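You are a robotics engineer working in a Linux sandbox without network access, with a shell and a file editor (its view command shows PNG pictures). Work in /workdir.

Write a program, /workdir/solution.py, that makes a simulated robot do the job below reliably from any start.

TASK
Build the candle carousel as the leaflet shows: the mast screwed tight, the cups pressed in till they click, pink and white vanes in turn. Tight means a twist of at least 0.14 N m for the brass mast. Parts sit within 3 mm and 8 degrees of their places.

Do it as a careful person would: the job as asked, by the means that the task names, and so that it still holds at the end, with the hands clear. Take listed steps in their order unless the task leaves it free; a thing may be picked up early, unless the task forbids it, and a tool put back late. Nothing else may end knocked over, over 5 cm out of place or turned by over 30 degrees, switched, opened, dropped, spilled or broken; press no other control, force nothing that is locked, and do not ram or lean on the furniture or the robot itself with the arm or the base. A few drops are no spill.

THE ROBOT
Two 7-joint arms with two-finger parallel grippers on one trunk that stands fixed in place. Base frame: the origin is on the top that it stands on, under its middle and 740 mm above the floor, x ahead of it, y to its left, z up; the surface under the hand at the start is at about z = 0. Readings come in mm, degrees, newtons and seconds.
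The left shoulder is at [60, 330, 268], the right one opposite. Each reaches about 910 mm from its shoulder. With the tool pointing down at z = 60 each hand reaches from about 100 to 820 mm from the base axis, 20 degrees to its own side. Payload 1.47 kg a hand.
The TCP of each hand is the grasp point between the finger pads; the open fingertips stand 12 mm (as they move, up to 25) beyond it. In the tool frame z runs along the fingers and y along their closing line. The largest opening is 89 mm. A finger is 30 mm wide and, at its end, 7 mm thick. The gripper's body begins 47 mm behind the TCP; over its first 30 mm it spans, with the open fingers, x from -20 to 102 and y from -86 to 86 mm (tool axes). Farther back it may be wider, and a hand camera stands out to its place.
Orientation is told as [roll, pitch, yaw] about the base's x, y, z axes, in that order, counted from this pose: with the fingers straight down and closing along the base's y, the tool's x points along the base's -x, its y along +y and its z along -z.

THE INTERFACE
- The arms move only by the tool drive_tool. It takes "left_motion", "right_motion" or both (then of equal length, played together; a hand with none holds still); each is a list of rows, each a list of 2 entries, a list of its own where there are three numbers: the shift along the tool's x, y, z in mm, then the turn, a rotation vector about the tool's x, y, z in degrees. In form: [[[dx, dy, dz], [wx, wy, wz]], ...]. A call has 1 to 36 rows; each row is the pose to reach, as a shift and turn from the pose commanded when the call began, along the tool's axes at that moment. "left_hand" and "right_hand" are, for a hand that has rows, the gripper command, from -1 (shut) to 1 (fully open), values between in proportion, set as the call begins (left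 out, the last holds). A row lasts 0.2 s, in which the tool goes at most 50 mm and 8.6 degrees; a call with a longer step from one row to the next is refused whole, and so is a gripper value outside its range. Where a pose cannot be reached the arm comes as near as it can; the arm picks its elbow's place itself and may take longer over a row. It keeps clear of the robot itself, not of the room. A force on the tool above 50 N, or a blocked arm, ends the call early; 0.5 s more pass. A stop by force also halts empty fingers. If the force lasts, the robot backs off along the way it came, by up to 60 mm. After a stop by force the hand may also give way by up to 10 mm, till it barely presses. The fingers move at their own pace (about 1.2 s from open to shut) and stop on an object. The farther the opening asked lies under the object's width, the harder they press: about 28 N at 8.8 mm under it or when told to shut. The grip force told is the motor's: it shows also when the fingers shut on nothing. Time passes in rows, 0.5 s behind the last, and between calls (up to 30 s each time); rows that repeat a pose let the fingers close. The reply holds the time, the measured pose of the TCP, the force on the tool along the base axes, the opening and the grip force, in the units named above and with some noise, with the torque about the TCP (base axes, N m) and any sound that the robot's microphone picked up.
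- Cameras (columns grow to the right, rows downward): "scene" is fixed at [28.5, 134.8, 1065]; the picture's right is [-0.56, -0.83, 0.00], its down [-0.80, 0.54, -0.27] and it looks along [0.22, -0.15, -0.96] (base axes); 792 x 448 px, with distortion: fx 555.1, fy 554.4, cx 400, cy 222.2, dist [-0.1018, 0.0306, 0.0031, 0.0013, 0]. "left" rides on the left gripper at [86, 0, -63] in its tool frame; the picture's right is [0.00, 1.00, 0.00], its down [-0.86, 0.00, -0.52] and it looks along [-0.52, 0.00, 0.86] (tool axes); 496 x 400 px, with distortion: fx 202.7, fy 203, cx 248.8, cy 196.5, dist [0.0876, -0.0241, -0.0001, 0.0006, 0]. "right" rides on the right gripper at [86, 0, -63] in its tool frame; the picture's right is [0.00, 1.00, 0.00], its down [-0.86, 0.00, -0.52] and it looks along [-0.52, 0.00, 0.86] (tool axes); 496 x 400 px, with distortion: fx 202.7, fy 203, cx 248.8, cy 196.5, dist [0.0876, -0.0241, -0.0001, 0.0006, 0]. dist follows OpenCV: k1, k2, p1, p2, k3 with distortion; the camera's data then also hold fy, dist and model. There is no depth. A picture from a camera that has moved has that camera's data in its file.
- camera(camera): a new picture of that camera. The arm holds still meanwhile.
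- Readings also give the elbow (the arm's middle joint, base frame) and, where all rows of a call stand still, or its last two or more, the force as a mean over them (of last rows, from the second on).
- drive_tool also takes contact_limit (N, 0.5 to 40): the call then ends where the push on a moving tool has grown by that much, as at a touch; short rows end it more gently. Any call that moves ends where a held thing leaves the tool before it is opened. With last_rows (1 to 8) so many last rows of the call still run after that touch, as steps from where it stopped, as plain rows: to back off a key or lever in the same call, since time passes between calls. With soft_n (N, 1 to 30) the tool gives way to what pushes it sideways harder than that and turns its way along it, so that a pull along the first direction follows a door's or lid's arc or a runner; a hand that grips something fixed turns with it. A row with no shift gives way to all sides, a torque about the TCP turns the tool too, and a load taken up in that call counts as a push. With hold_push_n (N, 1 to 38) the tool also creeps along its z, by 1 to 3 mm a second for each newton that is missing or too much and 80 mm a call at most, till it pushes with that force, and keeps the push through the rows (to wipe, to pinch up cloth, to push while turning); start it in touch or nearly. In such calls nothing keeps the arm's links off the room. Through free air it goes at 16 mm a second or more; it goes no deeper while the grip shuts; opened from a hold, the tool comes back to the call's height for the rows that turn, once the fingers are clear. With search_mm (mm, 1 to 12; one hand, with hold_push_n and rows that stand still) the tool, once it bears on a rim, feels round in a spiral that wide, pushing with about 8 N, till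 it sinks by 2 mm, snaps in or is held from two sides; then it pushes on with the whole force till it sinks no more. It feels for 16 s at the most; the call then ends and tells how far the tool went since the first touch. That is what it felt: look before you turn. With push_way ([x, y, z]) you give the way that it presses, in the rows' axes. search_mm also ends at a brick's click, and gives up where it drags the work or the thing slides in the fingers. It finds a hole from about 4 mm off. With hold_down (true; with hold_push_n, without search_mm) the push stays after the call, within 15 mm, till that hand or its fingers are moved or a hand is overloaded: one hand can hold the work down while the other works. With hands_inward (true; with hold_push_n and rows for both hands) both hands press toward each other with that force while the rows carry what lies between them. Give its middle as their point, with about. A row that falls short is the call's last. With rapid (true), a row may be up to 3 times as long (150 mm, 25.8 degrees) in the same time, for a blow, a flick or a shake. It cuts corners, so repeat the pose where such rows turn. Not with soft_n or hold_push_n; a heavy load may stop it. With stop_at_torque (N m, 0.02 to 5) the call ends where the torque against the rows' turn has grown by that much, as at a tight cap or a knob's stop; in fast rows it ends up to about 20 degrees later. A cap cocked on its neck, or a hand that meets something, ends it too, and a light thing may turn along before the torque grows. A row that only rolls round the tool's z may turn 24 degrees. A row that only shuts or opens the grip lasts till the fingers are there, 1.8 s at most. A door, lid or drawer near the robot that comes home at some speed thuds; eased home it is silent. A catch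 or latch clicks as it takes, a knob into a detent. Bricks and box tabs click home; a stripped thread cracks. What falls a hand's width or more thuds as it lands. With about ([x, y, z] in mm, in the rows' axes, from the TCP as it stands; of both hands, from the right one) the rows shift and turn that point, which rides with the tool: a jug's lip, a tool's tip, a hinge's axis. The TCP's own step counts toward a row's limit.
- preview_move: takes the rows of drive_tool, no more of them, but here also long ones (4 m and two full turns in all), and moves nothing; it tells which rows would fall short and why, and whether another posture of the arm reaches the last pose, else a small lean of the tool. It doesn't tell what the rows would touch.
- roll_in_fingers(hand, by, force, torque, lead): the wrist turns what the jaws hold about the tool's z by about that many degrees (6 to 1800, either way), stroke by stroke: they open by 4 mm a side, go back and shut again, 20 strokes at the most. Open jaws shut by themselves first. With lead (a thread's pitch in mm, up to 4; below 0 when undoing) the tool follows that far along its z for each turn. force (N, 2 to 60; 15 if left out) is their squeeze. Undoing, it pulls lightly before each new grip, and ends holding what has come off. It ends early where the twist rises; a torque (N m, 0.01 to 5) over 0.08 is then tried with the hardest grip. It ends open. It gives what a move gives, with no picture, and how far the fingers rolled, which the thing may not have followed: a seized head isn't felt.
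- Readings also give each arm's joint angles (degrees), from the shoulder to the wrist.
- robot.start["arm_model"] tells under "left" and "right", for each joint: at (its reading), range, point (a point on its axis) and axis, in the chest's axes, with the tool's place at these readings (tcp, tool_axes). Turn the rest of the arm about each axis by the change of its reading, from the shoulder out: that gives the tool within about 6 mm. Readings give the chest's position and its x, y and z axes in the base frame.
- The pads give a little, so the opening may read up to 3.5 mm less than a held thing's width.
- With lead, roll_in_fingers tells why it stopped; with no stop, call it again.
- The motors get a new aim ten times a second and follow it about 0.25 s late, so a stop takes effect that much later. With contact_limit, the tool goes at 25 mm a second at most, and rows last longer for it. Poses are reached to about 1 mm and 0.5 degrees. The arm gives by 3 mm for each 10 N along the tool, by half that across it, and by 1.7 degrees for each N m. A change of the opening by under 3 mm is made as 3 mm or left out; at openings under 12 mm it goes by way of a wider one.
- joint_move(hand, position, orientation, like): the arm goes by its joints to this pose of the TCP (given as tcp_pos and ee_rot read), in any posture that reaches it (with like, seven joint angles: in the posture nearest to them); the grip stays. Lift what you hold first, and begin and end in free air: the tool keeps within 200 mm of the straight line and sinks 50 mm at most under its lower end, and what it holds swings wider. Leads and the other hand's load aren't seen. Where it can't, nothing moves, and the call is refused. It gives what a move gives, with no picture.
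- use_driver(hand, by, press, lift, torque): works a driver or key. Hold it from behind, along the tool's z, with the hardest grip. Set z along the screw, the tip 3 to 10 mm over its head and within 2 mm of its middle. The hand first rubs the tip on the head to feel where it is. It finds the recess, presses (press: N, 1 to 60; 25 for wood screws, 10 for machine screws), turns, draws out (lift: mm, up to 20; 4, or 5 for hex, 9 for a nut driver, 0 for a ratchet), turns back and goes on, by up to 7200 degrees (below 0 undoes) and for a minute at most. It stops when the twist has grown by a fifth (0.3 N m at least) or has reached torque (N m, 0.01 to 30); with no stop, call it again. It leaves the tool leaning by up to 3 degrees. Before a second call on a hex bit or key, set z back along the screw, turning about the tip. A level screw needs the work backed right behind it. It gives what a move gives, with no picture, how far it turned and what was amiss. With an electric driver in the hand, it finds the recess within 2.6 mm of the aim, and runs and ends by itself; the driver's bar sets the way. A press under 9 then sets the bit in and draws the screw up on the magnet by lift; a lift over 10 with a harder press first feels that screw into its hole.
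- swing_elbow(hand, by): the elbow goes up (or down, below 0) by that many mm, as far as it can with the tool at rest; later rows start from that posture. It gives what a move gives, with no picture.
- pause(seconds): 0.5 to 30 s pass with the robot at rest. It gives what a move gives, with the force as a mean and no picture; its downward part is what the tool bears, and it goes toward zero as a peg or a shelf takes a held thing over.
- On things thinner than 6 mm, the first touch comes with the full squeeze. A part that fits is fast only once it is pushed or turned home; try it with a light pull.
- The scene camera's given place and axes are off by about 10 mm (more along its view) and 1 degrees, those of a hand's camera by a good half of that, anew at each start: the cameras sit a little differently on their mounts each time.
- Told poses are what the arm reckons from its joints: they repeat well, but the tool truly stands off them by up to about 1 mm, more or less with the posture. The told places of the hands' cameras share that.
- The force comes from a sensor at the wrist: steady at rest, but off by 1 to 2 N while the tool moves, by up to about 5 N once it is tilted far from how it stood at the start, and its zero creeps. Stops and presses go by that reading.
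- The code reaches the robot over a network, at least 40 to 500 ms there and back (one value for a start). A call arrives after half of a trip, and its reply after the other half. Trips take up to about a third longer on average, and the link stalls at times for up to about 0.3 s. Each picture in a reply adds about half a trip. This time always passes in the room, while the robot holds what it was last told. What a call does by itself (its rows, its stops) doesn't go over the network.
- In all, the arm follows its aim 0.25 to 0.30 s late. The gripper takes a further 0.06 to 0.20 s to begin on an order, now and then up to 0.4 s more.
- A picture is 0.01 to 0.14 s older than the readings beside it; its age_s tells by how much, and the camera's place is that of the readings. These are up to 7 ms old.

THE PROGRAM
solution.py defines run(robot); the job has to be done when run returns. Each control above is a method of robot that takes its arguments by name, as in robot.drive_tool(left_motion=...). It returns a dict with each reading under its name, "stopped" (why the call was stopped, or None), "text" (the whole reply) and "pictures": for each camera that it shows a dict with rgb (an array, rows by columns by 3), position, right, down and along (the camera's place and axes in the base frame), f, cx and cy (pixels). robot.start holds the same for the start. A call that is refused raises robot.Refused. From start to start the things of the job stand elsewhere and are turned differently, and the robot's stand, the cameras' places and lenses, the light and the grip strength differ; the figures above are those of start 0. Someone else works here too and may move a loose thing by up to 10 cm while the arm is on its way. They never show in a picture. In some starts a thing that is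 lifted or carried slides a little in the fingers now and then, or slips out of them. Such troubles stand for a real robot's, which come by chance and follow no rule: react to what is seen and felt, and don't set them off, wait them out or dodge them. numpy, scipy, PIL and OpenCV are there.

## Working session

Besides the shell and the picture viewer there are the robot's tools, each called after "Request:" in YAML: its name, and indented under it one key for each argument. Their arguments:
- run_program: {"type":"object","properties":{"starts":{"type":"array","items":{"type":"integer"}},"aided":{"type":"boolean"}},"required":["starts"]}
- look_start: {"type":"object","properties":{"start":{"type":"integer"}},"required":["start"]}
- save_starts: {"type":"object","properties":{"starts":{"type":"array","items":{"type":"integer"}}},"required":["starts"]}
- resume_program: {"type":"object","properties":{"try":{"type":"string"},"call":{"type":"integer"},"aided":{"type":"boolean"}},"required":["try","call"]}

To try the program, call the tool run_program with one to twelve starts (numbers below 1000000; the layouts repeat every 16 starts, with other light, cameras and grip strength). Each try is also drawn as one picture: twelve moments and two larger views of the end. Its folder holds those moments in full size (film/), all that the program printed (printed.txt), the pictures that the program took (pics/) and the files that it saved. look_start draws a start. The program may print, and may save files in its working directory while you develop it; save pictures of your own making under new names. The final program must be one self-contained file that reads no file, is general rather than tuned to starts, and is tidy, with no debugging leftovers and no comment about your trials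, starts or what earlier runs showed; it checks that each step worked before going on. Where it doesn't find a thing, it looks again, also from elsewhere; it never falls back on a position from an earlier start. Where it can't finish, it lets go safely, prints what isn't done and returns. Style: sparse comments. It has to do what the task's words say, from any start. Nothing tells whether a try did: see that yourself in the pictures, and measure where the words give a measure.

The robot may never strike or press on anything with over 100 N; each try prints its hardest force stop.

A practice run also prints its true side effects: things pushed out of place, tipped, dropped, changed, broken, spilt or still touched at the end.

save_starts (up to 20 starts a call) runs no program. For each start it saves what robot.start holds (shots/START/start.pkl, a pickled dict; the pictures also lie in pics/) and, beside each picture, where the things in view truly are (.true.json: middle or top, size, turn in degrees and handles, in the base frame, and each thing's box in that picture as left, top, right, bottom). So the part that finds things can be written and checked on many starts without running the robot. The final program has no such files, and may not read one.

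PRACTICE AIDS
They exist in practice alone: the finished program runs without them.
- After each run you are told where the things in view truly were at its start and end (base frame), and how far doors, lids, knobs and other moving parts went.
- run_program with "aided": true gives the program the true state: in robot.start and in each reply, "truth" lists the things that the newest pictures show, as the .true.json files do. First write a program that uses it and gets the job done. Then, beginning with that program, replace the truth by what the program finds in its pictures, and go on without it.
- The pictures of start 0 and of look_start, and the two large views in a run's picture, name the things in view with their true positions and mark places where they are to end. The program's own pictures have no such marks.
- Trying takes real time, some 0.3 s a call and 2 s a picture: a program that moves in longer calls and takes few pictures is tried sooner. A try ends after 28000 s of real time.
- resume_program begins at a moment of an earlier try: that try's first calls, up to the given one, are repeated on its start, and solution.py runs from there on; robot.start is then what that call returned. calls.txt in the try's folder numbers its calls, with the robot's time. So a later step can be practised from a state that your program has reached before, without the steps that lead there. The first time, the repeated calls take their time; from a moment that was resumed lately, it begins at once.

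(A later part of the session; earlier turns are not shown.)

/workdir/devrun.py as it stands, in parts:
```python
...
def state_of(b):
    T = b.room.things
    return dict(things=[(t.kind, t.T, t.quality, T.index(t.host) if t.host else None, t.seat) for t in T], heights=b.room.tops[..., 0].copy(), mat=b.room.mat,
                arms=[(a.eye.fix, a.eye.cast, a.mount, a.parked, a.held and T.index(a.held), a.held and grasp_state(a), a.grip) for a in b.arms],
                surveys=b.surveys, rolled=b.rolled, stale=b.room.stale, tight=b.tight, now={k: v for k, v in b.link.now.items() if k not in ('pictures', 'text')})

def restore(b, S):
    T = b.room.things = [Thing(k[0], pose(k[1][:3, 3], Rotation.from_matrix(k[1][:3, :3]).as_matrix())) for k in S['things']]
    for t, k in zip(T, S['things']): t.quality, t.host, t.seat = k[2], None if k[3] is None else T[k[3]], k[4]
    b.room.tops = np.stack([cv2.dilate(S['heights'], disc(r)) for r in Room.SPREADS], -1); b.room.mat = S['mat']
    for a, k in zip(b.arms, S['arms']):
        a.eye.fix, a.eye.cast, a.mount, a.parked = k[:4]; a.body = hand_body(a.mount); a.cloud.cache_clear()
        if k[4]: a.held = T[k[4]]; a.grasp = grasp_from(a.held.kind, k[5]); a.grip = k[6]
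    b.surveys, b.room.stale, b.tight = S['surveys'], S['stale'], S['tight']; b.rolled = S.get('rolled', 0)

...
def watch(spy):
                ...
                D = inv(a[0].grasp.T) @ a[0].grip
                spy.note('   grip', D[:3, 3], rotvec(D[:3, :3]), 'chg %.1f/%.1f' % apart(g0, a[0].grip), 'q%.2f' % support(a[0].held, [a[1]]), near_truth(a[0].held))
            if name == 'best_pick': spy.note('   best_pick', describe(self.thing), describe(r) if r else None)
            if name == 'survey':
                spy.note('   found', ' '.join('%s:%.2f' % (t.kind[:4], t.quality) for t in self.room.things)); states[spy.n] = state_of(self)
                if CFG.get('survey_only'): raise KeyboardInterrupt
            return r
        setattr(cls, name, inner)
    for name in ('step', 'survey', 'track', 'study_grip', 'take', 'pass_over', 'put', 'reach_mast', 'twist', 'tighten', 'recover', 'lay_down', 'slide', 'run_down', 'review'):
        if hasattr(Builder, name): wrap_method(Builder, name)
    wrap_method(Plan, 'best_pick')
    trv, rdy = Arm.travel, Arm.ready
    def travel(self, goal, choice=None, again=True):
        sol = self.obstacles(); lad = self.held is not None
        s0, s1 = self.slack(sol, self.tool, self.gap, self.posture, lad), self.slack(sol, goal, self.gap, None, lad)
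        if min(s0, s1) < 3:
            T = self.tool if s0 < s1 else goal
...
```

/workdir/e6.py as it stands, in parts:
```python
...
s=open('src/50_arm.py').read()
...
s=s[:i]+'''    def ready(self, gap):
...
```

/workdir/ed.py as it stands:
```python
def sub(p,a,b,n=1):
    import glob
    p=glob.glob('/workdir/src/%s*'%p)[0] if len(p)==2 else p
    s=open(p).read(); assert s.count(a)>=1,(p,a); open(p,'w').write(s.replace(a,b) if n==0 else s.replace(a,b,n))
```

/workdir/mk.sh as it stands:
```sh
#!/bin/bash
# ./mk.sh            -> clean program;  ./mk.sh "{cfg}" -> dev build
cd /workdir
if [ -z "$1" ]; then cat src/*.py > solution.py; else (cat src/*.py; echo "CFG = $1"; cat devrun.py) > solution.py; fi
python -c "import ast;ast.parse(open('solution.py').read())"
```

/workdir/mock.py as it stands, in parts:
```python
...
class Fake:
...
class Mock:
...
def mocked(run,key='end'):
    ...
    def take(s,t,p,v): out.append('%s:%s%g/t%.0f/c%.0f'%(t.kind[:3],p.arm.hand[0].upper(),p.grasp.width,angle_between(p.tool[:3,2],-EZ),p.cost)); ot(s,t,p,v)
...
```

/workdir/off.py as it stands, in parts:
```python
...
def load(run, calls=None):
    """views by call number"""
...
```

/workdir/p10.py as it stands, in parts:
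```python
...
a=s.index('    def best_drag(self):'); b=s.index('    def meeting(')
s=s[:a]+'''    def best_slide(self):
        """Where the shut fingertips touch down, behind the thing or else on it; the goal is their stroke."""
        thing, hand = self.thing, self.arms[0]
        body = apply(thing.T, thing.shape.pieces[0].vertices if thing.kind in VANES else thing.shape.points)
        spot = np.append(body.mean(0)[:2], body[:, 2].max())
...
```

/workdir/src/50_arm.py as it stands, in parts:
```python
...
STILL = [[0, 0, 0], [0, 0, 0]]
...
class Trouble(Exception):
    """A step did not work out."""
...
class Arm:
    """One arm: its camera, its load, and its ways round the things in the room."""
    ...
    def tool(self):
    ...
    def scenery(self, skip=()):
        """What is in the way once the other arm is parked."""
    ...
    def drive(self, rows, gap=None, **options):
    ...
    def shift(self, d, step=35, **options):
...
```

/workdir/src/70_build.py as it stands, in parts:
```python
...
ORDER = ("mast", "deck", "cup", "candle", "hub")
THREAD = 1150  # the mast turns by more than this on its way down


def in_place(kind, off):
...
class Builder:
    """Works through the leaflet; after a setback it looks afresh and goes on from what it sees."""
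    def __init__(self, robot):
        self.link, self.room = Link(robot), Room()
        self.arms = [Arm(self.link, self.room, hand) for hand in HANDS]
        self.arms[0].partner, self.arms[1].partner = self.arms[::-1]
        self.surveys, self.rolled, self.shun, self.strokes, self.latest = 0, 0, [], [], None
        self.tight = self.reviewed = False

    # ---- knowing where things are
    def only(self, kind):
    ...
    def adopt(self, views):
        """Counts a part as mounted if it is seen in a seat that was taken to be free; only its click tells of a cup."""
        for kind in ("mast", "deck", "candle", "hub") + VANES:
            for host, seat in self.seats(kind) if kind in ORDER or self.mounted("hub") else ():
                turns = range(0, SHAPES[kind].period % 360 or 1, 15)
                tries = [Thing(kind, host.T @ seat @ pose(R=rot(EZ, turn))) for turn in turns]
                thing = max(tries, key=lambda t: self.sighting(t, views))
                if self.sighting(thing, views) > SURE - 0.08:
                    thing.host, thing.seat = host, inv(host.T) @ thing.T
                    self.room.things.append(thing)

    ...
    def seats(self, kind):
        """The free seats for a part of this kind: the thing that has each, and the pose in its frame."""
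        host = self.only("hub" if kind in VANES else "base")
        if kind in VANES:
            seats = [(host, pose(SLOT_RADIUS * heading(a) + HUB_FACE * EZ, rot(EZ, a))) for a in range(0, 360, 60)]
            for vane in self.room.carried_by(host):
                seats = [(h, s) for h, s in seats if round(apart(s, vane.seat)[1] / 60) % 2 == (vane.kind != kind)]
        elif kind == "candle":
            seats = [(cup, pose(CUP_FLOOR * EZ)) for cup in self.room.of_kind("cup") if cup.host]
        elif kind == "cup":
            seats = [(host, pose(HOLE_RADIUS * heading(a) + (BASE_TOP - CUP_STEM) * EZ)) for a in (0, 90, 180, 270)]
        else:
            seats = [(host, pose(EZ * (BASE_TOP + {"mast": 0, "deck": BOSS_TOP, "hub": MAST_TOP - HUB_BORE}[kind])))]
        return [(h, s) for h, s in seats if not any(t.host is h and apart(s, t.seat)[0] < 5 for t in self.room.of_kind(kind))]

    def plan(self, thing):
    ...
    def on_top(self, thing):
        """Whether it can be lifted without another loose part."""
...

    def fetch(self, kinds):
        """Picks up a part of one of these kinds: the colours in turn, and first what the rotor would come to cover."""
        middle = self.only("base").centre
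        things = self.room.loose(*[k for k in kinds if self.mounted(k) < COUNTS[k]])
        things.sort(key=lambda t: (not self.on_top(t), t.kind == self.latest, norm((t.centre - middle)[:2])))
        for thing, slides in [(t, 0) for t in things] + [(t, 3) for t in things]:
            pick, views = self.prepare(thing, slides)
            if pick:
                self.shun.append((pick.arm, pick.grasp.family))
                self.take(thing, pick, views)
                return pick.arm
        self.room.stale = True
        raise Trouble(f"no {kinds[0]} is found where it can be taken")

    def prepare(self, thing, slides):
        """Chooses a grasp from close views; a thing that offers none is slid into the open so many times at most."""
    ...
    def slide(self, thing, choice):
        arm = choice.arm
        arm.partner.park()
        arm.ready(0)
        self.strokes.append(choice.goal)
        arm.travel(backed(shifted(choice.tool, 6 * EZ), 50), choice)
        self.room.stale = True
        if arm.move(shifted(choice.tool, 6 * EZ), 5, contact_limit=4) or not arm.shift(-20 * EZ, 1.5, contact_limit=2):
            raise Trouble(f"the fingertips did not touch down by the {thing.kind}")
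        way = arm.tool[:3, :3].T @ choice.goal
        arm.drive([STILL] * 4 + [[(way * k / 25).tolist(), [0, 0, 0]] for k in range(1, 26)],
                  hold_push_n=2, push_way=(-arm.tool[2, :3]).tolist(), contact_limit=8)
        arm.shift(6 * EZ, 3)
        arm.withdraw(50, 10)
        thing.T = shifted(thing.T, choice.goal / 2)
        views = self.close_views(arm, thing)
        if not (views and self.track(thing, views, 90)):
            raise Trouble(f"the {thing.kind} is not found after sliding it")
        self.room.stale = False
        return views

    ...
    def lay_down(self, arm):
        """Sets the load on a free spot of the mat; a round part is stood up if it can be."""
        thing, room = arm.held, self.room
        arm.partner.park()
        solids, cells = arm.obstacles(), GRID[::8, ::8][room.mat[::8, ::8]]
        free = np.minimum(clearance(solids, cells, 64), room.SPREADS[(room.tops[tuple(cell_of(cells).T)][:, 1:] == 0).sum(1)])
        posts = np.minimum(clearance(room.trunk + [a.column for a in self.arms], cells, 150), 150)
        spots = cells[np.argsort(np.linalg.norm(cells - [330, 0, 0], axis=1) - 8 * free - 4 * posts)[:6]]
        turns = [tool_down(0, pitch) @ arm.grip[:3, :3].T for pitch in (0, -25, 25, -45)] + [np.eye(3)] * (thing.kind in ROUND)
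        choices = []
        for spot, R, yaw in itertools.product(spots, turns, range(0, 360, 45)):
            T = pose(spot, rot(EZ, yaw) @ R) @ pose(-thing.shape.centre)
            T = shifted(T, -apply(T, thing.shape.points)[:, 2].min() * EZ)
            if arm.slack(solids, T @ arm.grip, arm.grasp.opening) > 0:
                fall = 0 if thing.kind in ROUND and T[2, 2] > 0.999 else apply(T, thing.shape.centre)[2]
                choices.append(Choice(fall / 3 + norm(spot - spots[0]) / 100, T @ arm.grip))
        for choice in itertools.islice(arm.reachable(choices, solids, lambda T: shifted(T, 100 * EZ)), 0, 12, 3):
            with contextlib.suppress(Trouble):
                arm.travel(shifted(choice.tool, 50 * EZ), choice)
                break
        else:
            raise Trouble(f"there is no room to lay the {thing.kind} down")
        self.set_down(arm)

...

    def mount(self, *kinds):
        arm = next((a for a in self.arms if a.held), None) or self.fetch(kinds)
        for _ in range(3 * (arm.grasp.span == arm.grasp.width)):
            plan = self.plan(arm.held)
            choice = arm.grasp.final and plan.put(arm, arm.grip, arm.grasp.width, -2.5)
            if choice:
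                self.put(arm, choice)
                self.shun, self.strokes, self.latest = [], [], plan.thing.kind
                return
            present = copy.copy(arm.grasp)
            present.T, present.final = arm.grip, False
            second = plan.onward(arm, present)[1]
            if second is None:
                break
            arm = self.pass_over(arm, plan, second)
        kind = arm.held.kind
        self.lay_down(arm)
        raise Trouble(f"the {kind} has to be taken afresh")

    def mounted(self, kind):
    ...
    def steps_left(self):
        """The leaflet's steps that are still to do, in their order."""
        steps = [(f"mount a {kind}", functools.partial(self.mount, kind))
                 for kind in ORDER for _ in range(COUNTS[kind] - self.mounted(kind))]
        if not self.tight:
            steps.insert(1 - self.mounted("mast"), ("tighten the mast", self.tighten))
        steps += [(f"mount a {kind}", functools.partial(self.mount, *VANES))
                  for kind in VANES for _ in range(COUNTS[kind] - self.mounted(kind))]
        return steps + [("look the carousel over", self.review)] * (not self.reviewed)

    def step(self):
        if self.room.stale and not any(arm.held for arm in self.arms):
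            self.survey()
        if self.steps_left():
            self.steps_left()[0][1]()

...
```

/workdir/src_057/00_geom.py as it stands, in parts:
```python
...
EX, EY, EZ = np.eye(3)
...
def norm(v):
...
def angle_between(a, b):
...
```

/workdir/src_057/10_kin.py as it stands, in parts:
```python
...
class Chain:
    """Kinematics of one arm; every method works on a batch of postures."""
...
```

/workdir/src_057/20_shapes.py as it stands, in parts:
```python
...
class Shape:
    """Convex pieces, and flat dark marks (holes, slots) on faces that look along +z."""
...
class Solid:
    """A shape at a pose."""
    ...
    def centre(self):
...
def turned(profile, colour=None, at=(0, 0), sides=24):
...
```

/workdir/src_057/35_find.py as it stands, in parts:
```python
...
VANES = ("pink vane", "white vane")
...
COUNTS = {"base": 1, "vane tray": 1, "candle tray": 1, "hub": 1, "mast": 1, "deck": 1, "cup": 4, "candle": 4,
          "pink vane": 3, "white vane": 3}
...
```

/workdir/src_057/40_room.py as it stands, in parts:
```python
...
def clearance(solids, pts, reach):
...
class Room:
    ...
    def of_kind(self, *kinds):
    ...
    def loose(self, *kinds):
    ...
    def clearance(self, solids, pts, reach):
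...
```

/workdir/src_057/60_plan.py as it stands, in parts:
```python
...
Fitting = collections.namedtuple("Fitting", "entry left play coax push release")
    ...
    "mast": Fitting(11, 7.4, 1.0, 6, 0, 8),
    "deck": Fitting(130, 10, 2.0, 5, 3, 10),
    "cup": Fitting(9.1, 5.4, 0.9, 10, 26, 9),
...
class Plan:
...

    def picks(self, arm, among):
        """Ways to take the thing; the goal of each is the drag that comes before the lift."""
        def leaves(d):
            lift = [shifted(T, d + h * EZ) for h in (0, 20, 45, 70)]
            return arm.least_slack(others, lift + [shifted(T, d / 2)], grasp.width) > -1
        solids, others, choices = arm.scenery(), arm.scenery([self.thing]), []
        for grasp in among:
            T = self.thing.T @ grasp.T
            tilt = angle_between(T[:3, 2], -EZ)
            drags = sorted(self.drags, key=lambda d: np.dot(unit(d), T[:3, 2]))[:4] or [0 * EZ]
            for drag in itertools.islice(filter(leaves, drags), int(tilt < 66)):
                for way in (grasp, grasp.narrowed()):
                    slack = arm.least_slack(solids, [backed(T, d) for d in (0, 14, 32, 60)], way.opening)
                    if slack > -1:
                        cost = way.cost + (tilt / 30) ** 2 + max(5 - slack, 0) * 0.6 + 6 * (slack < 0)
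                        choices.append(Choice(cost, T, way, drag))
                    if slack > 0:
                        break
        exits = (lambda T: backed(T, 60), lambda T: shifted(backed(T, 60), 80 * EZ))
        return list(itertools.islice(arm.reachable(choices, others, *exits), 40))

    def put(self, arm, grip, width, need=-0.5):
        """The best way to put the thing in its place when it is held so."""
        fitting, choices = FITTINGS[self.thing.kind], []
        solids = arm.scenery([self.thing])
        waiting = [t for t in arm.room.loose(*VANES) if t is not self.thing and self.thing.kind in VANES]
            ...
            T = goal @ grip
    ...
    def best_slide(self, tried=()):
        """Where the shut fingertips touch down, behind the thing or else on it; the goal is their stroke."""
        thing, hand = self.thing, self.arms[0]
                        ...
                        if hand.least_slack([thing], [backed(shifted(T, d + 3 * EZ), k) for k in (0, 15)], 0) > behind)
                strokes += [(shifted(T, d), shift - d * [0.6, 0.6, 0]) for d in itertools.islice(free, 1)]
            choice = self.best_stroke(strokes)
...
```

```bash
cd /workdir && cp -r src src_062 && cat > e7.py <<'E'
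from ed import sub
sub('60','"deck": Fitting(130, 10,','"deck": Fitting(130, 20,')
sub('60','''    def picks(self, arm, among):
        """Ways''','''    def picks(self, arm, among, extra=()):
        """Ways''')
sub('60','''        solids, others, choices = arm.scenery(), arm.scenery([self.thing]), []
''','''        solids, others, choices = [*arm.scenery(), *extra], [*arm.scenery([self.thing]), *extra], []
''')
sub('60','''    def put(self, arm, grip, width, need=-0.5):''','''    def hemmed_in(self, solid):
        """Whether no grasp would be left with that solid in the room."""
        return not any(self.picks(arm, self.grasps, [solid]) for arm in self.arms)

    def put(self, arm, grip, width, need=-0.5):''')
sub('60','''        """Where the shut fingertips touch down, behind the thing or else on it; the goal is their stroke."""''',
'''        """Where the shut fingertips touch down, behind the thing or else on it; the goal is their stroke and its lift."""''')
sub('60','''shift - d * [0.6, 0.6, 0]) for d''','''shift - d * [0.6, 0.6, 0] + 2 * behind * EZ) for d''')
sub('70','''THREAD = 1150  # the mast turns by more than this on its way down
''','''THREAD = 1150  # the mast turns by more than this on its way down
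SITE = Shape([turned([(75, 0), (75, 230)])])  # the room that the carousel takes up
''')
sub('70','''        self.tight = self.reviewed = False
''','''        self.chores, self.tight, self.reviewed = 4, False, False
''')
sub('70','''self.seats(kind) if kind in ORDER or self.mounted("hub") else ():''','''self.seats(kind):''')
sub('70','''        host = self.only("hub" if kind in VANES else "base")
        if kind in VANES:
''','''        if kind in VANES and not self.mounted("hub"):
            return []
        host = self.only("hub" if kind in VANES else "base")
        if kind in VANES:
''')
sub('70','''    def fetch(self, kinds):
        """Picks up a part of one of these kinds: the colours in turn, and first what the rotor would come to cover."""
        middle = self.only("base").centre
        things = self.room.loose(*[k for k in kinds if self.mounted(k) < COUNTS[k]])
        things.sort(key=lambda t: (not self.on_top(t), t.kind == self.latest, norm((t.centre - middle)[:2])))
        for thing, slides in [(t, 0) for t in things] + [(t, 3) for t in things]:
            pick, views = self.prepare(thing, slides)
            if pick:
                self.shun.append((pick.arm, pick.grasp.family))
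                self.take(thing, pick, views)
                return pick.arm
        self.room.stale = True
        raise Trouble(f"no {kinds[0]} is found where it can be taken")
''','''    def laden_arm(self):
        return next((arm for arm in self.arms if arm.held), None)

    def fetch(self, kinds):
        """Picks up a part of one of these kinds: the colours in turn, and first what the rotor would come to cover."""
        middle, kinds = self.only("base").centre, [k for k in kinds if self.mounted(k) < COUNTS[k]]
        things = self.room.loose(*kinds)
        things.sort(key=lambda t: (not self.on_top(t), t.kind == self.latest, norm((t.centre - middle)[:2])))
        arm = self.take_any(things, 0) or self.take_any(things, 3)
        if not arm:
            self.room.stale = True
            raise Trouble(f"no {' or '.join(kinds)} is found where it can be taken")
        return arm

    def take_any(self, things, slides):
        """Picks up the first of these things that offers a grasp; gives the arm that holds it."""
        for thing in things:
            pick, views = self.prepare(thing, slides)
            if pick:
                self.shun.append((pick.arm, pick.grasp.family))
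                self.take(thing, pick, views)
                return pick.arm
        return None
''')
sub('70','''        way = arm.tool[:3, :3].T @ choice.goal
        arm.drive([STILL] * 4 + [[(way * k / 25).tolist(), [0, 0, 0]] for k in range(1, 26)],
                  hold_push_n=2, push_way=(-arm.tool[2, :3]).tolist(), contact_limit=8)
''','''        if choice.goal[2]:
            arm.shift(choice.goal * EZ, 2)
            arm.shift(choice.goal * [1, 1, 0], 2.5, contact_limit=8)
        else:
            way = arm.tool[:3, :3].T @ choice.goal
            arm.drive([STILL] * 4 + [[(way * k / 25).tolist(), [0, 0, 0]] for k in range(1, 26)],
                      hold_push_n=2, push_way=(-arm.tool[2, :3]).tolist(), contact_limit=8)
''')
sub('70','''        posts = np.minimum(clearance(room.trunk + [a.column for a in self.arms], cells, 150), 150)
''','''        posts = clearance(room.trunk + room.of_kind("base") + [a.column for a in self.arms], cells, 150)
''')
sub('70','''    def mount(self, *kinds):
        arm = next((a for a in self.arms if a.held), None) or self.fetch(kinds)
''','''    def make_room(self):
        """Carries off a vane that no hand would get at once the carousel stands."""
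        self.chores -= 1
        site = Solid(SITE, self.only("base").T)
        hemmed = (t for t in self.room.loose(*VANES) if self.on_top(t) and self.plan(t).hemmed_in(site))
        arm = self.laden_arm() or self.take_any(hemmed, 0)
        if arm:
            self.lay_down(arm)
        else:
            self.chores = 0

    def mount(self, *kinds):
        arm = self.laden_arm() or self.fetch(kinds)
''')
sub('70','''        return steps + [("look the carousel over", self.review)] * (not self.reviewed)
''','''        steps += [("look the carousel over", self.review)] * (not self.reviewed)
        return [("make room round the base", self.make_room)] * (self.chores > 0) + steps
''')
sub('70','''self.room.stale and not any(arm.held for arm in self.arms):''','''self.room.stale and not self.laden_arm():''')
E
python e7.py && awk 'length>130' src/*.py; sed -n '/^class Shape/,/^def box/p' src/20_shapes.py
sed -i "s/surveys=b.surveys, /surveys=b.surveys, chores=b.chores, /; s/b.rolled = S.get('rolled', 0)/b.rolled = S.get('rolled', 0); b.chores = S.get('chores', 0)/; s/'run_down', 'review')/'run_down', 'review', 'make_room')/" devrun.py; grep -c chores devrun.py
```

```text
class Shape:
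    """Convex pieces, and flat dark marks (holes, slots) on faces that look along +z."""

    def __init__(self, pieces, marks=(), period=360, spacing=4.0):
        self.pieces, self.marks, self.period, self.spacing = pieces, marks, period, spacing
        corners = np.concatenate([p.vertices for p in pieces])
        self.low, self.high = corners.min(0), corners.max(0)
        self.centre = (self.low + self.high) / 2
        self.radius = np.linalg.norm(corners - self.centre, axis=1).max()
        self.flat = min(self.high[:2] - self.low[:2]) > 150
        self.colours = sorted({p.colour for p in pieces if p.colour})

    def points(self):
        return np.concatenate([p.surface(self.spacing) for p in self.pieces])

    def probes(self):
        """A few evenly spread points of each colour."""
        found = {}
        for colour in self.colours:
            pts = np.concatenate([p.surface(self.radius / 14) for p in self.pieces if p.colour == colour])
            picked, gaps = [], np.linalg.norm(pts - self.centre, axis=1)
            for _ in range(48 // len(self.colours)):
                picked.append(pts[gaps.argmax()])
                gaps = np.minimum(gaps, np.linalg.norm(pts - picked[-1], axis=1))
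            found[colour] = np.array(picked)
        return found

    def distance(self, pts, reach=20.0):
        out = np.full(len(pts), reach, float)
        for p in self.pieces:
            near = np.flatnonzero(((pts > p.low - reach) & (pts < p.high + reach)).all(1))
            out[near] = np.minimum(out[near], p.distance(pts[near]))
        return out


class Solid:
    """A shape at a pose."""

    def __init__(self, shape, T):
        self.shape, self.T = shape, T

    @property
    def centre(self):
        return apply(self.T, self.shape.centre)

    def distance(self, pts, reach=20.0):
        return self.shape.distance(apply(inv(self.T), pts), reach)


def box(x, y, z, colour=None):
2
```

```bash
cd /workdir && python - <<'E'
from ed import sub
sub('60','''        put = grasp.final and self.best_put(arm, grasp.family)
''','''        if not self.goals:
            return 0, None
        put = grasp.final and self.best_put(arm, grasp.family)
''')
E
cat > t98.py <<'E'
import sys; RUNS=sys.argv[1].split(','); sys.argv=sys.argv[:1]
exec(open('mock.py').read())
MB=[mocked(glob.glob('runs/'+r+'*')[0],'first') for r in RUNS]
Arm.look=lambda s:Fake(); Builder.track=lambda *a:True; Builder.study_grip=lambda *a:None; Builder.follow=lambda *a:None
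misfit=lambda *a:0; fit=lambda *a,**k:None
oc=Builder.close
def close(s,arm,thing,g): s.link.robot.width=g.width; oc(s,arm,thing,g); s.link.robot.width=24
Builder.close=close
out=[]
ot=Builder.take
def take(s,t,p,v): out.append('%s@%s d%.0f:%s%g/t%.0f/c%.0f'%(t.kind[:3],t.centre[:2].round(),norm((t.centre-s.only('base').centre)[:2]),p.arm.hand[0].upper(),p.grasp.width,angle_between(p.tool[:3,2],-EZ),p.cost)); ot(s,t,p,v)
Builder.take=take
sd=Builder.set_down
def set_down(s,a):
    t=a.held; sd(s,a); out.append('-> %s d%.0f'%(t.centre.round(),norm((t.centre-s.only('base').centre)[:2])))
Builder.set_down=set_down
for r,(m,b) in zip(RUNS,MB):
    b.chores=4; out.clear(); t0=time.process_time()
    try:
        while b.chores: b.make_room()
    except Trouble as e: out.append('TROUBLE %s'%e)
    print(r,' '.join(out),'%.0fs'%(time.process_time()-t0),flush=True)
E
(timeout 570 python t98.py 058_start112,049_start17,052_start18,052_start19,062_start116,059_start117,059_start118,059_start119 > m1.txt 2>&1 & timeout 570 python t98.py 062_start120,062_start121,059_start122,062_start123,062_start124,062_start125,058_start110,045_start15 > m2.txt 2>&1; wait); cat m1.txt m2.txt
```

```text
058_start112  7s
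049_start17  6s
052_start18  8s
052_start19  7s
062_start116 whi@[482. -71.] d127:L12/t2/c5 -> [184. 120.   4.] d246 13s
059_start117  5s
059_start118 whi@[500. -18.] d148:R12/t3/c5 -> [ 568. -168.    4.] d289 14s
059_start119  6s
062_start120  9s
062_start121  8s
059_start122 pin@[477.  59.] d145:R12/t3/c5 -> [ 184. -136.    4.] d320 10s
062_start123  8s
062_start124  7s
062_start125 pin@[418. -14.] d195:R12/t33/c14 -> [ 536. -104.    7.] d343 10s
058_start110  9s
045_start15  5s
```

```bash
cd /workdir && ./mk.sh "{}"
```

```text
(no output)
```

Request:
run_program:
  starts: [116,134,138,141]

```text
start 116: the program ran to its end; ended at 1942 s after 1053 calls; force stops 0; side effects: none; picture: runs/063_start116/film.png
truly, at the start (base frame, mm): carousel base middle [357.0, -55.0, 17.0], turned -90.0 degrees; toadstool deck middle [272.0, 320.0, 16.0], turned -57.0 degrees; red chime candle middle [331.0, 237.0, 39.0], turned -90.0 degrees; red chime candle middle [331.0, 197.0, 39.0], turned -90.0 degrees; red chime candle middle [331.0, 157.0, 39.0], turned -90.0 degrees; red chime candle middle [331.0, 117.0, 39.0], turned -90.0 degrees; rotor hub middle [298.0, -306.0, 46.0], turned 75.0 degrees; pink vane middle [478.0, -332.0, 16.0], turned 92.0 degrees; white vane middle [483.0, -71.0, 8.0], turned 86.0 degrees; pink vane middle [342.0, -201.0, 22.0], turned 49.0 degrees; white vane middle [470.0, -255.0, 15.0], turned -32.0 degrees; pink vane middle [241.0, -461.0, 12.0], turned 177.0 degrees; white vane middle [241.0, -132.0, 15.0], turned 6.0 degrees; brass mast middle [439.0, 127.0, 92.0], turned -90.0 degrees; brass candle cup middle [225.0, 33.0, 13.0], turned 110.0 degrees; brass candle cup middle [189.0, -117.0, 13.0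], turned -2.0 degrees
truly, at the end (base frame, mm): carousel base middle [357.0, -54.0, 17.0], turned -130.0 degrees; toadstool deck middle [356.0, -54.0, 68.0], turned -161.0 degrees; red chime candle middle [415.0, -49.0, 62.0], turned -103.0 degrees; red chime candle middle [362.0, -111.0, 62.0], turned -98.0 degrees; red chime candle middle [351.0, 4.0, 62.0], turned 61.0 degrees; red chime candle middle [298.0, -59.0, 62.0], turned 162.0 degrees; rotor hub middle [357.0, -54.0, 192.0], turned 88.0 degrees; pink vane middle [360.0, 6.0, 204.0], turned 88.0 degrees; white vane middle [306.0, -23.0, 205.0], turned 150.0 degrees; pink vane middle [304.0, -82.0, 204.0], turned -152.0 degrees; white vane middle [355.0, -115.0, 202.0], turned -92.0 degrees; pink vane middle [409.0, -87.0, 201.0], turned -32.0 degrees; white vane middle [411.0, -26.0, 202.0], turned 28.0 degrees; brass candle cup middle [352.0, 4.0, 26.0], turned -27.0 degrees; brass candle cup middle [362.0, -112.0, 26.0], turned -8.0 degrees; brass candle cup middle [299.0, -59.0, 26.0], turned -98.0 degrees
The carousel is built.
calls 1053 pics 188 cpu 265 left 0

start 134: the program ran to its end; ended at 1937 s after 1075 calls; force stops 0; side effects: none; picture: runs/063_start134/film.png
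truly, at the start (base frame, mm): carousel base middle [362.0, 33.0, 17.0], turned -87.0 degrees; toadstool deck middle [445.0, 311.0, 28.0], turned -89.0 degrees; red chime candle middle [342.0, 331.0, 39.0], turned -89.0 degrees; red chime candle middle [343.0, 291.0, 39.0], turned -89.0 degrees; red chime candle middle [344.0, 251.0, 39.0], turned -89.0 degrees; red chime candle middle [344.0, 211.0, 39.0], turned -89.0 degrees; rotor hub middle [199.0, -251.0, 34.0], turned -175.0 degrees; pink vane middle [326.0, -202.0, 24.0], turned -136.0 degrees; white vane middle [483.0, -320.0, 14.0], turned -56.0 degrees; pink vane middle [241.0, -6.0, 8.0], turned 81.0 degrees; white vane middle [205.0, -128.0, 14.0], turned 161.0 degrees; pink vane middle [312.0, -356.0, 18.0], turned -17.0 degrees; white vane middle [501.0, -19.0, 8.0], turned 79.0 degrees; brass mast middle [452.0, 223.0, 92.0], turned -89.0 degrees; brass candle cup middle [248.0, 432.0, 13.0], turned 147.0 degrees; brass candle cup middle [236.0, 110.0, 13.0], turned -154.0 degrees
truly, at the end (base frame, mm): carousel base middle [360.0, 35.0, 17.0], turned -110.0 degrees; toadstool deck middle [360.0, 35.0, 68.0], turned -170.0 degrees; red chime candle middle [385.0, -18.0, 62.0], turned 112.0 degrees; red chime candle middle [335.0, 87.0, 62.0], turned 0.0 degrees; red chime candle middle [413.0, 60.0, 62.0], turned -31.0 degrees; red chime candle middle [308.0, 10.0, 62.0], turned -132.0 degrees; rotor hub middle [359.0, 34.0, 192.0], turned -154.0 degrees; pink vane middle [356.0, -27.0, 201.0], turned -93.0 degrees; white vane middle [305.0, 7.0, 201.0], turned -154.0 degrees; pink vane middle [309.0, 67.0, 202.0], turned 146.0 degrees; white vane middle [410.0, 0.0, 204.0], turned -33.0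 degrees; pink vane middle [413.0, 61.0, 205.0], turned 26.0 degrees; white vane middle [363.0, 94.0, 205.0], turned 86.0 degrees; brass mast middle [360.0, 35.0, 102.0], turned 92.0 degrees; brass candle cup middle [335.0, 87.0, 26.0], turned -154.0 degrees; brass candle cup middle [385.0, -18.0, 26.0], turned -52.0 degrees
Setback: the fingers did not close on the white vane.
The carousel is built.
calls 1075 pics 195 cpu 241 left 0

start 138: the program ran to its end; ended at 1933 s after 1014 calls; force stops 0; side effects: none; picture: runs/063_start138/film.png
truly, at the start (base frame, mm): carousel base middle [354.0, 135.0, 17.0], turned -91.0 degrees; toadstool deck middle [449.0, 402.0, 28.0], turned -88.0 degrees; red chime candle middle [346.0, 420.0, 39.0], turned -88.0 degrees; red chime candle middle [347.0, 380.0, 39.0], turned -88.0 degrees; red chime candle middle [349.0, 340.0, 39.0], turned -88.0 degrees; red chime candle middle [351.0, 300.0, 39.0], turned -88.0 degrees; rotor hub middle [177.0, -45.0, 34.0], turned -172.0 degrees; pink vane middle [481.0, 146.0, 8.0], turned -122.0 degrees; white vane middle [467.0, -43.0, 24.0], turned 172.0 degrees; pink vane middle [510.0, -151.0, 17.0], turned 174.0 degrees; white vane middle [353.0, -56.0, 24.0], turned 76.0 degrees; pink vane middle [477.0, 59.0, 8.0], turned -136.0 degrees; white vane middle [351.0, -195.0, 16.0], turned -168.0 degrees; brass mast middle [458.0, 314.0, 92.0], turned -88.0 degrees; brass candle cup middle [345.0, 522.0, 13.0], turned -34.0 degrees; brass candle cup middle [146.0, 469.0, 13.0], turned -163.0 degrees
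truly, at the end (base frame, mm): carousel base middle [355.0, 136.0, 17.0], turned -104.0 degrees; toadstool deck middle [355.0, 136.0, 68.0], turned -149.0 degrees; red chime candle middle [325.0, 185.0, 62.0], turned 39.0 degrees; red chime candle middle [385.0, 86.0, 62.0], turned -128.0 degrees; red chime candle middle [404.0, 165.0, 62.0], turned -28.0 degrees; red chime candle middle [305.0, 106.0, 62.0], turned -117.0 degrees; rotor hub middle [354.0, 136.0, 192.0], turned -153.0 degrees; pink vane middle [303.0, 169.0, 201.0], turned 147.0 degrees; white vane middle [300.0, 108.0, 202.0], turned -153.0 degrees; pink vane middle [408.0, 163.0, 205.0], turned 27.0 degrees; white vane middle [404.0, 102.0, 205.0], turned -34.0 degrees; pink vane middle [350.0, 75.0, 203.0], turned -93.0 degrees; white vane middle [357.0, 196.0, 203.0], turned 87.0 degrees; brass mast middle [355.0, 136.0, 102.0], turned -122.0 degrees; brass candle cup middle [305.0, 106.0, 26.0], turned -132.0 degrees; brass candle cup middle [325.0, 185.0, 26.0], turned -119.0 degrees
Setback: the left arm fell short.
The carousel is built.
calls 1014 pics 187 cpu 224 left 0

start 141: the program ran to its end; ended at 2050 s after 1157 calls; force stops 0; side effects: none; picture: runs/063_start141/film.png
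truly, at the start (base frame, mm): carousel base middle [275.0, 117.0, 17.0], turned 90.0 degrees; toadstool deck middle [402.0, 374.0, 28.0], turned -98.0 degrees; red chime candle middle [304.0, 410.0, 39.0], turned -98.0 degrees; red chime candle middle [298.0, 370.0, 39.0], turned -98.0 degrees; red chime candle middle [293.0, 330.0, 39.0], turned -98.0 degrees; red chime candle middle [287.0, 291.0, 39.0], turned -98.0 degrees; rotor hub middle [196.0, -154.0, 46.0], turned -103.0 degrees; pink vane middle [419.0, -15.0, 24.0], turned 10.0 degrees; white vane middle [248.0, -36.0, 24.0], turned 101.0 degrees; pink vane middle [105.0, -19.0, 8.0], turned 165.0 degrees; white vane middle [404.0, -150.0, 24.0], turned 1.0 degrees; pink vane middle [308.0, -212.0, 16.0], turned -126.0 degrees; white vane middle [502.0, -203.0, 8.0], turned -14.0 degrees; brass mast middle [396.0, 286.0, 92.0], turned -98.0 degrees; brass candle cup middle [100.0, 132.0, 13.0], turned 117.0 degrees; brass candle cup middle [112.0, 191.0, 13.0], turned 34.0 degrees
truly, at the end (base frame, mm): carousel base middle [276.0, 120.0, 17.0], turned 71.0 degrees; toadstool deck middle [277.0, 121.0, 68.0], turned 178.0 degrees; red chime candle middle [251.0, 173.0, 62.0], turned -111.0 degrees; red chime candle middle [224.0, 95.0, 62.0], turned -10.0 degrees; red chime candle middle [328.0, 146.0, 62.0], turned -178.0 degrees; red chime candle middle [302.0, 68.0, 62.0], turned 42.0 degrees; rotor hub middle [276.0, 121.0, 192.0], turned 39.0 degrees; pink vane middle [332.0, 100.0, 205.0], turned -21.0 degrees; white vane middle [285.0, 61.0, 205.0], turned -81.0 degrees; pink vane middle [266.0, 181.0, 201.0], turned 99.0 degrees; white vane middle [323.0, 159.0, 203.0], turned 39.0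 degrees; pink vane middle [229.0, 83.0, 203.0], turned -141.0 degrees; white vane middle [219.0, 143.0, 202.0], turned 159.0 degrees; brass mast middle [276.0, 120.0, 102.0], turned 159.0 degrees; brass candle cup middle [251.0, 173.0, 26.0], turned 133.0 degrees; brass candle cup middle [224.0, 95.0, 26.0], turned -95.0 degrees
Setback: the cup has to be taken afresh.
The carousel is built.
calls 1157 pics 206 cpu 284 left 0
```

```bash
cd /workdir; grep -l leant runs/063*/trace.txt; grep -B4 -A2 "fell short" runs/063_start138/trace.txt | cut -c1-220; echo; grep -B9 "did not close" runs/063_start134/trace.txt | cut -c1-190; grep -A70 "did not close" runs/063_start134/trace.txt | grep "best_pick\|found" | head -3 | cut -c1-200; for s in 116 134 138 141; do grep -A7 ">> lay_down" runs/063_start$s/trace.txt | grep "contact=3" | cut -c1-150; done
```

```text
# 753 cam r 139
   grip [ 0.4  0.1 -1. ] [-0. -0.  0.] chg 1.1/0.0 q0.69 
# 754 L drive 2 left_ha=-0.48 t1466 [330.5 650.2 419.9] [   0    0 -170] F [ 0.5  0.4 -0.5] g 22.8
# 755 L drive 27  t1472 [303.6  77.  509.9] [-56 -22  10] F [ 0.6  0.5 -0.5] g 22.8 left hand out of reach, approached as far as the arm can: ro
!! TROUBLE in pass_over the left arm fell short
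>> recover
# 756 L drive 8 contact=8 t1475 [293.4  99.9 525.6] [-56 -22  10] F [ 0.5  0.6 -0.6] g 22.8

# 1004 L joint 0  t1833 [296.6  14.7 542.9] [-33 -35   0] F [ 0.7 -0.1 -0.4] g 23.2
# 1005 L drive 4  t1835 [325.4 -17.8 502.2] [-33 -35   0] F [ 0.8 -0.1  0. ] g 23.2
# 1006 cam r 182
# 1007 cam l 183
# 1008 L drive 3 contact=5 t1836 [334.2 -28.3 487. ] [-32 -36  -1] F [ 0.8 -0.1 -0.4] g 23.2
# 1009 L drive 2 contact=5 t1838 [335.1 -30.3 485.8] [-33 -36  -1] F [ 0.7  0.  -0.3] g 23.2
# 1010 L drive 2 contact=5 t1839 [336.6 -30.8 483.6] [-33 -36  -1] F [ 1.  -0.1 -0.1] g 23.2
# 1011 L drive 6 contact=4 t1840 [348.5 -44.5 466.8] [-33 -36  -1] F [ 1.  -0.1 -0.3] g 23.2
# 1012 L drive 3 left_ha=-1.0 t1842 [348.  -44.  468.1] [-33 -36  -1] F [0.6 0.2 0.8] g 0.0 stopped in row 1 (left hand): the held thing left the tool; 
!! TROUBLE in pass_over the fingers did not close on the white vane
# 75 L drive 20 contact=3 t147 [197.1  89.9  30.7] [0 0 0] F [ 0.  -0.5  0.2] g 12.9 stopped in row 19 (left hand): TOUCH as much as 
# 68 R drive 19 contact=3 t131 [ 556.1 -198.2   31. ] [  0   0 -45] F [0.1 0.  0.6] g 12.8 stopped in row 19 (right hand): TOUCH as much as
# 66 R drive 20 contact=3 t129 [ 181.7 -122.1   29. ] [  0   0 -90] F [-0.3 -0.3  0.1] g 12.8 stopped in row 20 (right hand): TOUCH as much as
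# 66 R drive 20 contact=3 t136 [ 545.6 -113.7   58.5] [  0  25 135] F [ 0.4 -0.4  0.3] g 12.1 stopped in row 20 (right hand): TOUCH as much as
```

```bash
cd /workdir && grep -B24 "did not close" runs/063_start134/trace.txt | grep -v "^# 10\(0[4-9]\|1\)" | cut -c1-200;  grep -A32 "did not close" runs/063_start134/trace.txt | cut -c1-170; sed -n '/def pass_over/,/giver.travel/p' src/70_build.py
```

```text
# 992 R drive 2 contact=5 t1812 [ 463.6 -312.2   73.7] [12  0 34] F [0.2 0.5 0.4] g 23.2
# 993 R drive 2 contact=5 t1813 [ 463.2 -311.2   71.5] [12  0 34] F [0.3 0.5 0.3] g 23.2
# 994 R drive 8 contact=4 t1816 [ 459.4 -307.    41.9] [12  0 34] F [0.5 0.5 0.3] g 23.2
# 995 R drive 3 right_h=-1.0 t1817 [ 459.5 -307.    42. ] [12  0 34] F [0.4 0.4 0.3] g 13.1
# 996 R drive 7  t1819 [ 459.5 -306.6   66.8] [12  1 34] F [0.4 0.5 0.2] g 13.1
# 997 R drive 5  t1821 [ 459.2 -306.   112. ] [12  0 34] F [0.5 0.5 0.3] g 13.1
# 998 cam r 180
   grip [-1.1  0.  -0.1] [-0.  5.  0.] chg 1.3/5.1 q0.64 
>> pass_over right  grasp(w12 z[-0. -0. -1.] y[0. 1. 0.])
# 999 R drive 15  t1825 [362.8 -89.8 451.1] [-40 -27 111] F [0.8 0.2 0.2] g 13.1
# 1000 cam r 181
   grip [-1.3 -0.3 -0.4] [-0.  5.  0.] chg 0.5/0.0 q0.01 
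# 1001 L drive 2 left_ha=-0.48 t1827 [329.6 649.3 419.7] [   0    0 -170] F [ 0.8 -0.3 -0.5] g 23.2
# 1002 L joint 0  t1829 [463.2 444.1 457. ] [-15   4 123] F [ 1.1 -0.1 -0.2] g 23.2
# 1003 L joint 0  t1831 [449.9 198.5 498.6] [-30 -10  59] F [ 0.7 -0.4 -0.4] g 23.2
!! TROUBLE in pass_over the fingers did not close on the white vane
!! TROUBLE in pass_over the fingers did not close on the white vane
>> recover
# 1013 L drive 2 left_ha=-0.48 t1843 [348.  -44.1 468.1] [-33 -36  -1] F [ 1.  -0.3 -0.3] g 22.9
# 1014 L drive 7 contact=8 t1845 [333.1 -28.  488.4] [-33 -36  -1] F [ 1.1 -0.2 -0.3] g 22.9
==== step at call 1014 mount a white vane cpu 235
>> pass_over right  grasp(w12 z[-0. -0. -1.] y[0. 1. 0.])
# 1015 L joint 0  t1848 [490.6 192.  458.6] [-29 -10  59] F [ 1.1 -0.4  0. ] g 22.9
# 1016 L joint 0  t1850 [482.3 451.7 434.5] [-15   3 123] F [ 1.2 -0.3  0. ] g 22.9
# 1017 L joint 0  t1852 [330.4 649.5 420.9] [   0    0 -170] F [ 1.   0.  -0.3] g 22.9
# 1018 R drive 2  t1853 [362.9 -91.8 451. ] [-40 -27 110] F [0.7 0.3 0.2] g 12.8
# 1019 cam r 184
   grip [-0.2 -1.5 -0.7] [-1.1  5.2 -0. ] chg 1.0/0.0 q0.00 
# 1020 L joint 0  t1856 [463.3 444.4 457.9] [-15   4 122] F [ 1.  -0.2 -0.2] g 22.9
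# 1021 L joint 0  t1857 [449.6 199.1 500. ] [-30 -10  58] F [ 1.  -0.3 -0.3] g 22.9
# 1022 L joint 0  t1860 [297.   15.2 542.9] [-33 -36  -2] F [ 1.  -0.3 -0.4] g 22.9
# 1023 L drive 4  t1861 [325.2 -18.5 502. ] [-33 -36  -2] F [ 0.8 -0.1  0. ] g 22.9
# 1024 cam r 185
# 1025 cam l 186
# 1026 L drive 4 contact=5 t1863 [340.8 -21.5 480.4] [-45 -35   0] F [0.9 0.1 0.1] g 22.9
# 1027 L drive 2 contact=5 t1864 [341.8 -23.3 479.4] [-45 -35   0] F [1.  0.1 0.2] g 22.9
# 1028 L drive 2 contact=5 t1865 [342.1 -23.9 478. ] [-45 -34  -1] F [ 0.9 -0.1  0.1] g 22.9
# 1029 L drive 7 contact=4 t1867 [352.7 -42.4 463.7] [-45 -35   0] F [ 0.9 -0.2  0.1] g 22.9
# 1030 L drive 3 left_ha=-1.0 t1869 [352.7 -42.2 463.6] [-45 -35   0] F [1.4 1.  0.2] g 12.1
# 1031 R drive 2 right_h=-0.48 t1871 [363.5 -91.5 451.8] [-40 -27 110] F [0.7 0.2 0.4] g 22.9
# 1032 R drive 7  t1873 [ 343.9 -113.6  479.2] [-40 -27 110] F [0.8 0.4 0.4] g 22.9
# 1033 R drive 4  t1874 [ 309.9 -152.8  526.9] [-40 -27 110] F [0.6 0.4 0.4] g 22.9
# 1034 cam l 187
   grip [-0.2 -0.   0. ] [ 0.1 -0.2  0.1] chg 0.1/0.1 q0.00 
# 1035 R drive 3  t1876 [ 366.9 -127.9  526.8] [-40 -27 111] F [0.8 0.7 0.5] g 22.9
# 1036 R joint 0  t1877 [ 435.5 -242.1  500.6] [-35  -1 119] F [0.7 0.4 0.5] g 22.9
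# 1037 R joint 0  t1879 [ 456.6 -382.1  473.4] [-19  13 134] F [0.7 0.6 0.4] g 22.9
# 1038 R joint 0  t1880 [ 421.5 -526.5  445.6] [ -4  11 153] F [ 0.7  0.6 -0.2] g 22.9
# 1039 R joint 0  t1882 [ 329.2 -650.4  419.9] [  0   0 170] F [ 0.1  0.6 -0.1] g 22.9
    def pass_over(self, giver, plan, second):
        taker, thing = giver.partner, giver.held
        give, take = plan.meeting(giver, second)
        taker.park()
        giver.travel(give.tool, give)
```

```bash
cd /workdir && cat > t99.py <<'E'
exec(open('off.py').read())
for run,n in (('063_start138',755),('062_start125',880)):
    L=pickle.load(open('runs/%s/log.pkl'%run,'rb')); c=Chain(L['start'],'left')
    for k in (n-1,n,n+1):
        r=L['log'][k-1][2]; print(k,r['left_joint angles'],r['left_elbow'],r['right_tcp_pos'],r['stopped'],{a:b for a,b in r.items() if 'reach' in a})
    print(c.low,c.high)
E
python t99.py; grep -A14 "fell short" runs/063_start138/trace.txt | cut -c1-150 | tail -11
```

```text
754 [-47.1, -9.0, -2.4, 95.1, -0.2, 93.7, -39.8] [61.9, 336.0, 565.9] [405.8, -77.2, 474.1] None {}
755 [-56.6, -74.6, 19.1, 134.2, 88.6, 117.8, 171.2] [-74.0, 96.1, 393.8] [405.8, -77.2, 474.1] None {'left hand out of reach, approached as far as the arm can': "row 25 (row 25: the arm can't take that pose from this posture; short by 12.0 mm and 3.0 degrees)"}
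756 [-56.3, -71.4, 15.3, 132.1, 84.6, 119.6, 170.0] [-74.1, 105.1, 410.0] [405.8, -77.2, 474.1] None {}
[-175. -116. -175.   26. -175.  -95. -175.] [175. 118. 175. 181. 175. 178. 175.]
879 [-46.8, -9.2, -2.7, 95.3, -0.4, 93.7, -39.7] [61.9, 334.9, 565.8] [423.9, -61.8, 476.1] None {}
880 [-56.0, -74.3, 19.7, 133.6, 88.5, 117.0, 172.6] [-74.9, 97.1, 394.9] [423.9, -61.8, 476.1] None {'left hand out of reach, approached as far as the arm can': "row 25 (row 25: the arm can't take that pose from this posture; short by 9.0 mm and 3.0 degrees)"}
881 [-55.7, -71.2, 15.8, 131.6, 84.6, 119.0, 171.5] [-74.9, 105.9, 409.9] [423.9, -61.8, 476.1] None {}
[-175. -116. -175.   26. -175.  -95. -175.] [175. 118. 175. 181. 175. 178. 175.]
>> pass_over right  grasp(w12 z[-0. -0. -1.] y[0. 1. 0.])
# 757 L drive 14  t1479 [311.8 375.5 472.7] [ 19 -31 -86] F [ 0.5  0.4 -0.5] g 22.8
# 758 L drive 15  t1482 [330.  650.1 420.6] [   0    0 -170] F [ 0.6  0.1 -0.1] g 22.8
# 759 cam r 140
   grip [ 0.8  0.2 -1.5] [ 0.  -0.1 -0.1] chg 0.7/0.1 q0.72 
# 760 L joint 0  t1485 [470.1 444.6 446.9] [-16  13 126] F [ 0.4  0.7 -0.1] g 22.8
# 761 L joint 0  t1486 [459.2 203.  482.2] [-40   6  66] F [ 0.6  0.5 -0.4] g 22.8
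# 762 L joint 0  t1488 [317.3  28.6 515.7] [-58 -17  19] F [ 0.4  0.3 -0.7] g 22.8
# 763 L drive 2  t1489 [303.4  42.5 515.9] [-58 -17  19] F [ 0.4  0.6 -0.5] g 22.8
# 764 L drive 4  t1490 [328.   -2.3 485.3] [-57 -17  19] F [ 0.4  0.6 -0.4] g 22.8
# 765 cam r 141
```

```bash
cd /workdir && ./mk.sh "{'try':'062_start116','call':910}"
```

```text
(no output)
```

Request:
resume_program:
  try: "062_start116"
  call: 910
  aided: true

```text
start 116: the program ran to its end; ended at 2379 s after 335 calls; force stops 0; side effects: none; picture: runs/064_start116/film.png
truly, at the start (base frame, mm): carousel base middle [357.0, -55.0, 17.0], turned -90.0 degrees; toadstool deck middle [272.0, 320.0, 16.0], turned -57.0 degrees; red chime candle middle [331.0, 237.0, 39.0], turned -90.0 degrees; red chime candle middle [331.0, 197.0, 39.0], turned -90.0 degrees; red chime candle middle [331.0, 157.0, 39.0], turned -90.0 degrees; red chime candle middle [331.0, 117.0, 39.0], turned -90.0 degrees; rotor hub middle [298.0, -306.0, 46.0], turned 75.0 degrees; pink vane middle [478.0, -332.0, 16.0], turned 92.0 degrees; white vane middle [483.0, -71.0, 8.0], turned 86.0 degrees; pink vane middle [342.0, -201.0, 22.0], turned 49.0 degrees; white vane middle [470.0, -255.0, 15.0], turned -32.0 degrees; pink vane middle [241.0, -461.0, 12.0], turned 177.0 degrees; white vane middle [241.0, -132.0, 15.0], turned 6.0 degrees; brass mast middle [439.0, 127.0, 92.0], turned -90.0 degrees; brass candle cup middle [225.0, 33.0, 13.0], turned 110.0 degrees; brass candle cup middle [189.0, -117.0, 13.0], turned -2.0 degrees
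truly, at the end (base frame, mm): carousel base middle [358.0, -55.0, 17.0], turned -90.0 degrees; toadstool deck middle [358.0, -55.0, 68.0], turned -150.0 degrees; red chime candle middle [317.0, -96.0, 62.0], turned -161.0 degrees; red chime candle middle [317.0, -14.0, 62.0], turned 108.0 degrees; rotor hub middle [358.0, -56.0, 192.0], turned 88.0 degrees; pink vane middle [360.0, 5.0, 205.0], turned 88.0 degrees; white vane middle [492.0, -66.0, 8.0], turned 68.0 degrees; pink vane middle [305.0, -85.0, 203.0], turned -152.0 degrees; white vane middle [356.0, -116.0, 201.0], turned -92.0 degrees; pink vane middle [410.0, -88.0, 201.0], turned -32.0 degrees; white vane middle [307.0, -24.0, 205.0], turned 148.0 degrees; brass candle cup middle [399.0, -96.0, 26.0], turned 20.0 degrees; brass candle cup middle [317.0, -96.0, 26.0], turned 123.0 degrees; brass candle cup middle [317.0, -14.0, 26.0], turned 17.0 degrees; gold votive tin middle [357.0, -618.0, 17.0], turned -90.0 degrees; pink votive tin middle [267.0, -618.0, 17.0], turned -90.0 degrees
Setback: no white vane is found where it can be taken.
Setback: no white vane is found where it can be taken.
Setback: no white vane is found where it can be taken.
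Setback: no white vane is found where it can be taken.
Setback: no white vane is found where it can be taken.
Setback: no white vane is found where it can be taken.
Setback: no white vane is found where it can be taken.
Not done: mount a white vane, look the carousel over.
calls 1245 pics 78 cpu 323 left 2
```

```bash
cd /workdir; grep -A11 ">> slide" runs/064_start116/trace.txt | grep "slide\|contact" | cut -c1-170; grep "track white\|==== step" runs/064_start116/trace.txt | cut -c1-130
```

```text
>> slide white vane@[482.2 -70.9   8.8] t73 y86 q0.82 choice(0.8 right  tilt20 q[  19   16    2  136   44   25 -103])
# 931 R drive 12 contact=4 t1721 [ 478.7 -141.5   35.8] [  0  20 -96] F [ 1.1 -0.1 -1.2] g 0.0
# 932 R drive 15 contact=2 t1723 [ 478.3 -141.3   28.2] [  0  20 -96] F [ 1.2 -0.6 -0.8] g 0.0 stopped in row 7 (right hand): TOUCH as much as 
# 934 R drive 18 contact=8 t1728 [ 470.3 -101.    29.4] [  0  20 -96] F [ 1.1 -0.5 -1.3] g 0.0
>> slide white vane@[483.4 -42.8   9. ] t74 y83 q0.82 choice(3.0 right  tilt20 q[ 49  37  -3  97 -15  59 141])
# 953 R drive 11 contact=4 t1785 [461.4  27.   36.1] [ 0 20 96] F [ 1.5 -0.7 -1.1] g 0.0
# 954 R drive 15 contact=2 t1787 [461.1  27.   28.2] [ 0 20 96] F [ 1.4 -0.5 -0.9] g 0.0 stopped in row 7 (right hand): TOUCH as much as 
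# 956 R drive 32 contact=8 t1795 [474.3 -47.7  30.5] [ 0 20 96] F [0.6 1.4 2.5] g 0.0
==== step at call 910 mount a white vane cpu 1
   track white vane@[482.2 -70.9   8.8] t73 y86 q0.82 True TRUE [ 0.8 -0.1 -0.8] t73 y86
   track white vane@[483.4 -42.8   9. ] t74 y83 q0.82 True TRUE [ 0.6 -0.2 -1. ] t73 y83
   track white vane@[491.6 -65.6   9.3] t74 y68 q0.82 True TRUE [ 0.4 -0.4 -1.3] t73 y68
==== step at call 970 mount a white vane cpu 71
==== step at call 1014 mount a white vane cpu 107
==== step at call 1055 mount a white vane cpu 154
==== step at call 1108 mount a white vane cpu 198
==== step at call 1150 mount a white vane cpu 233
==== step at call 1191 mount a white vane cpu 279
```

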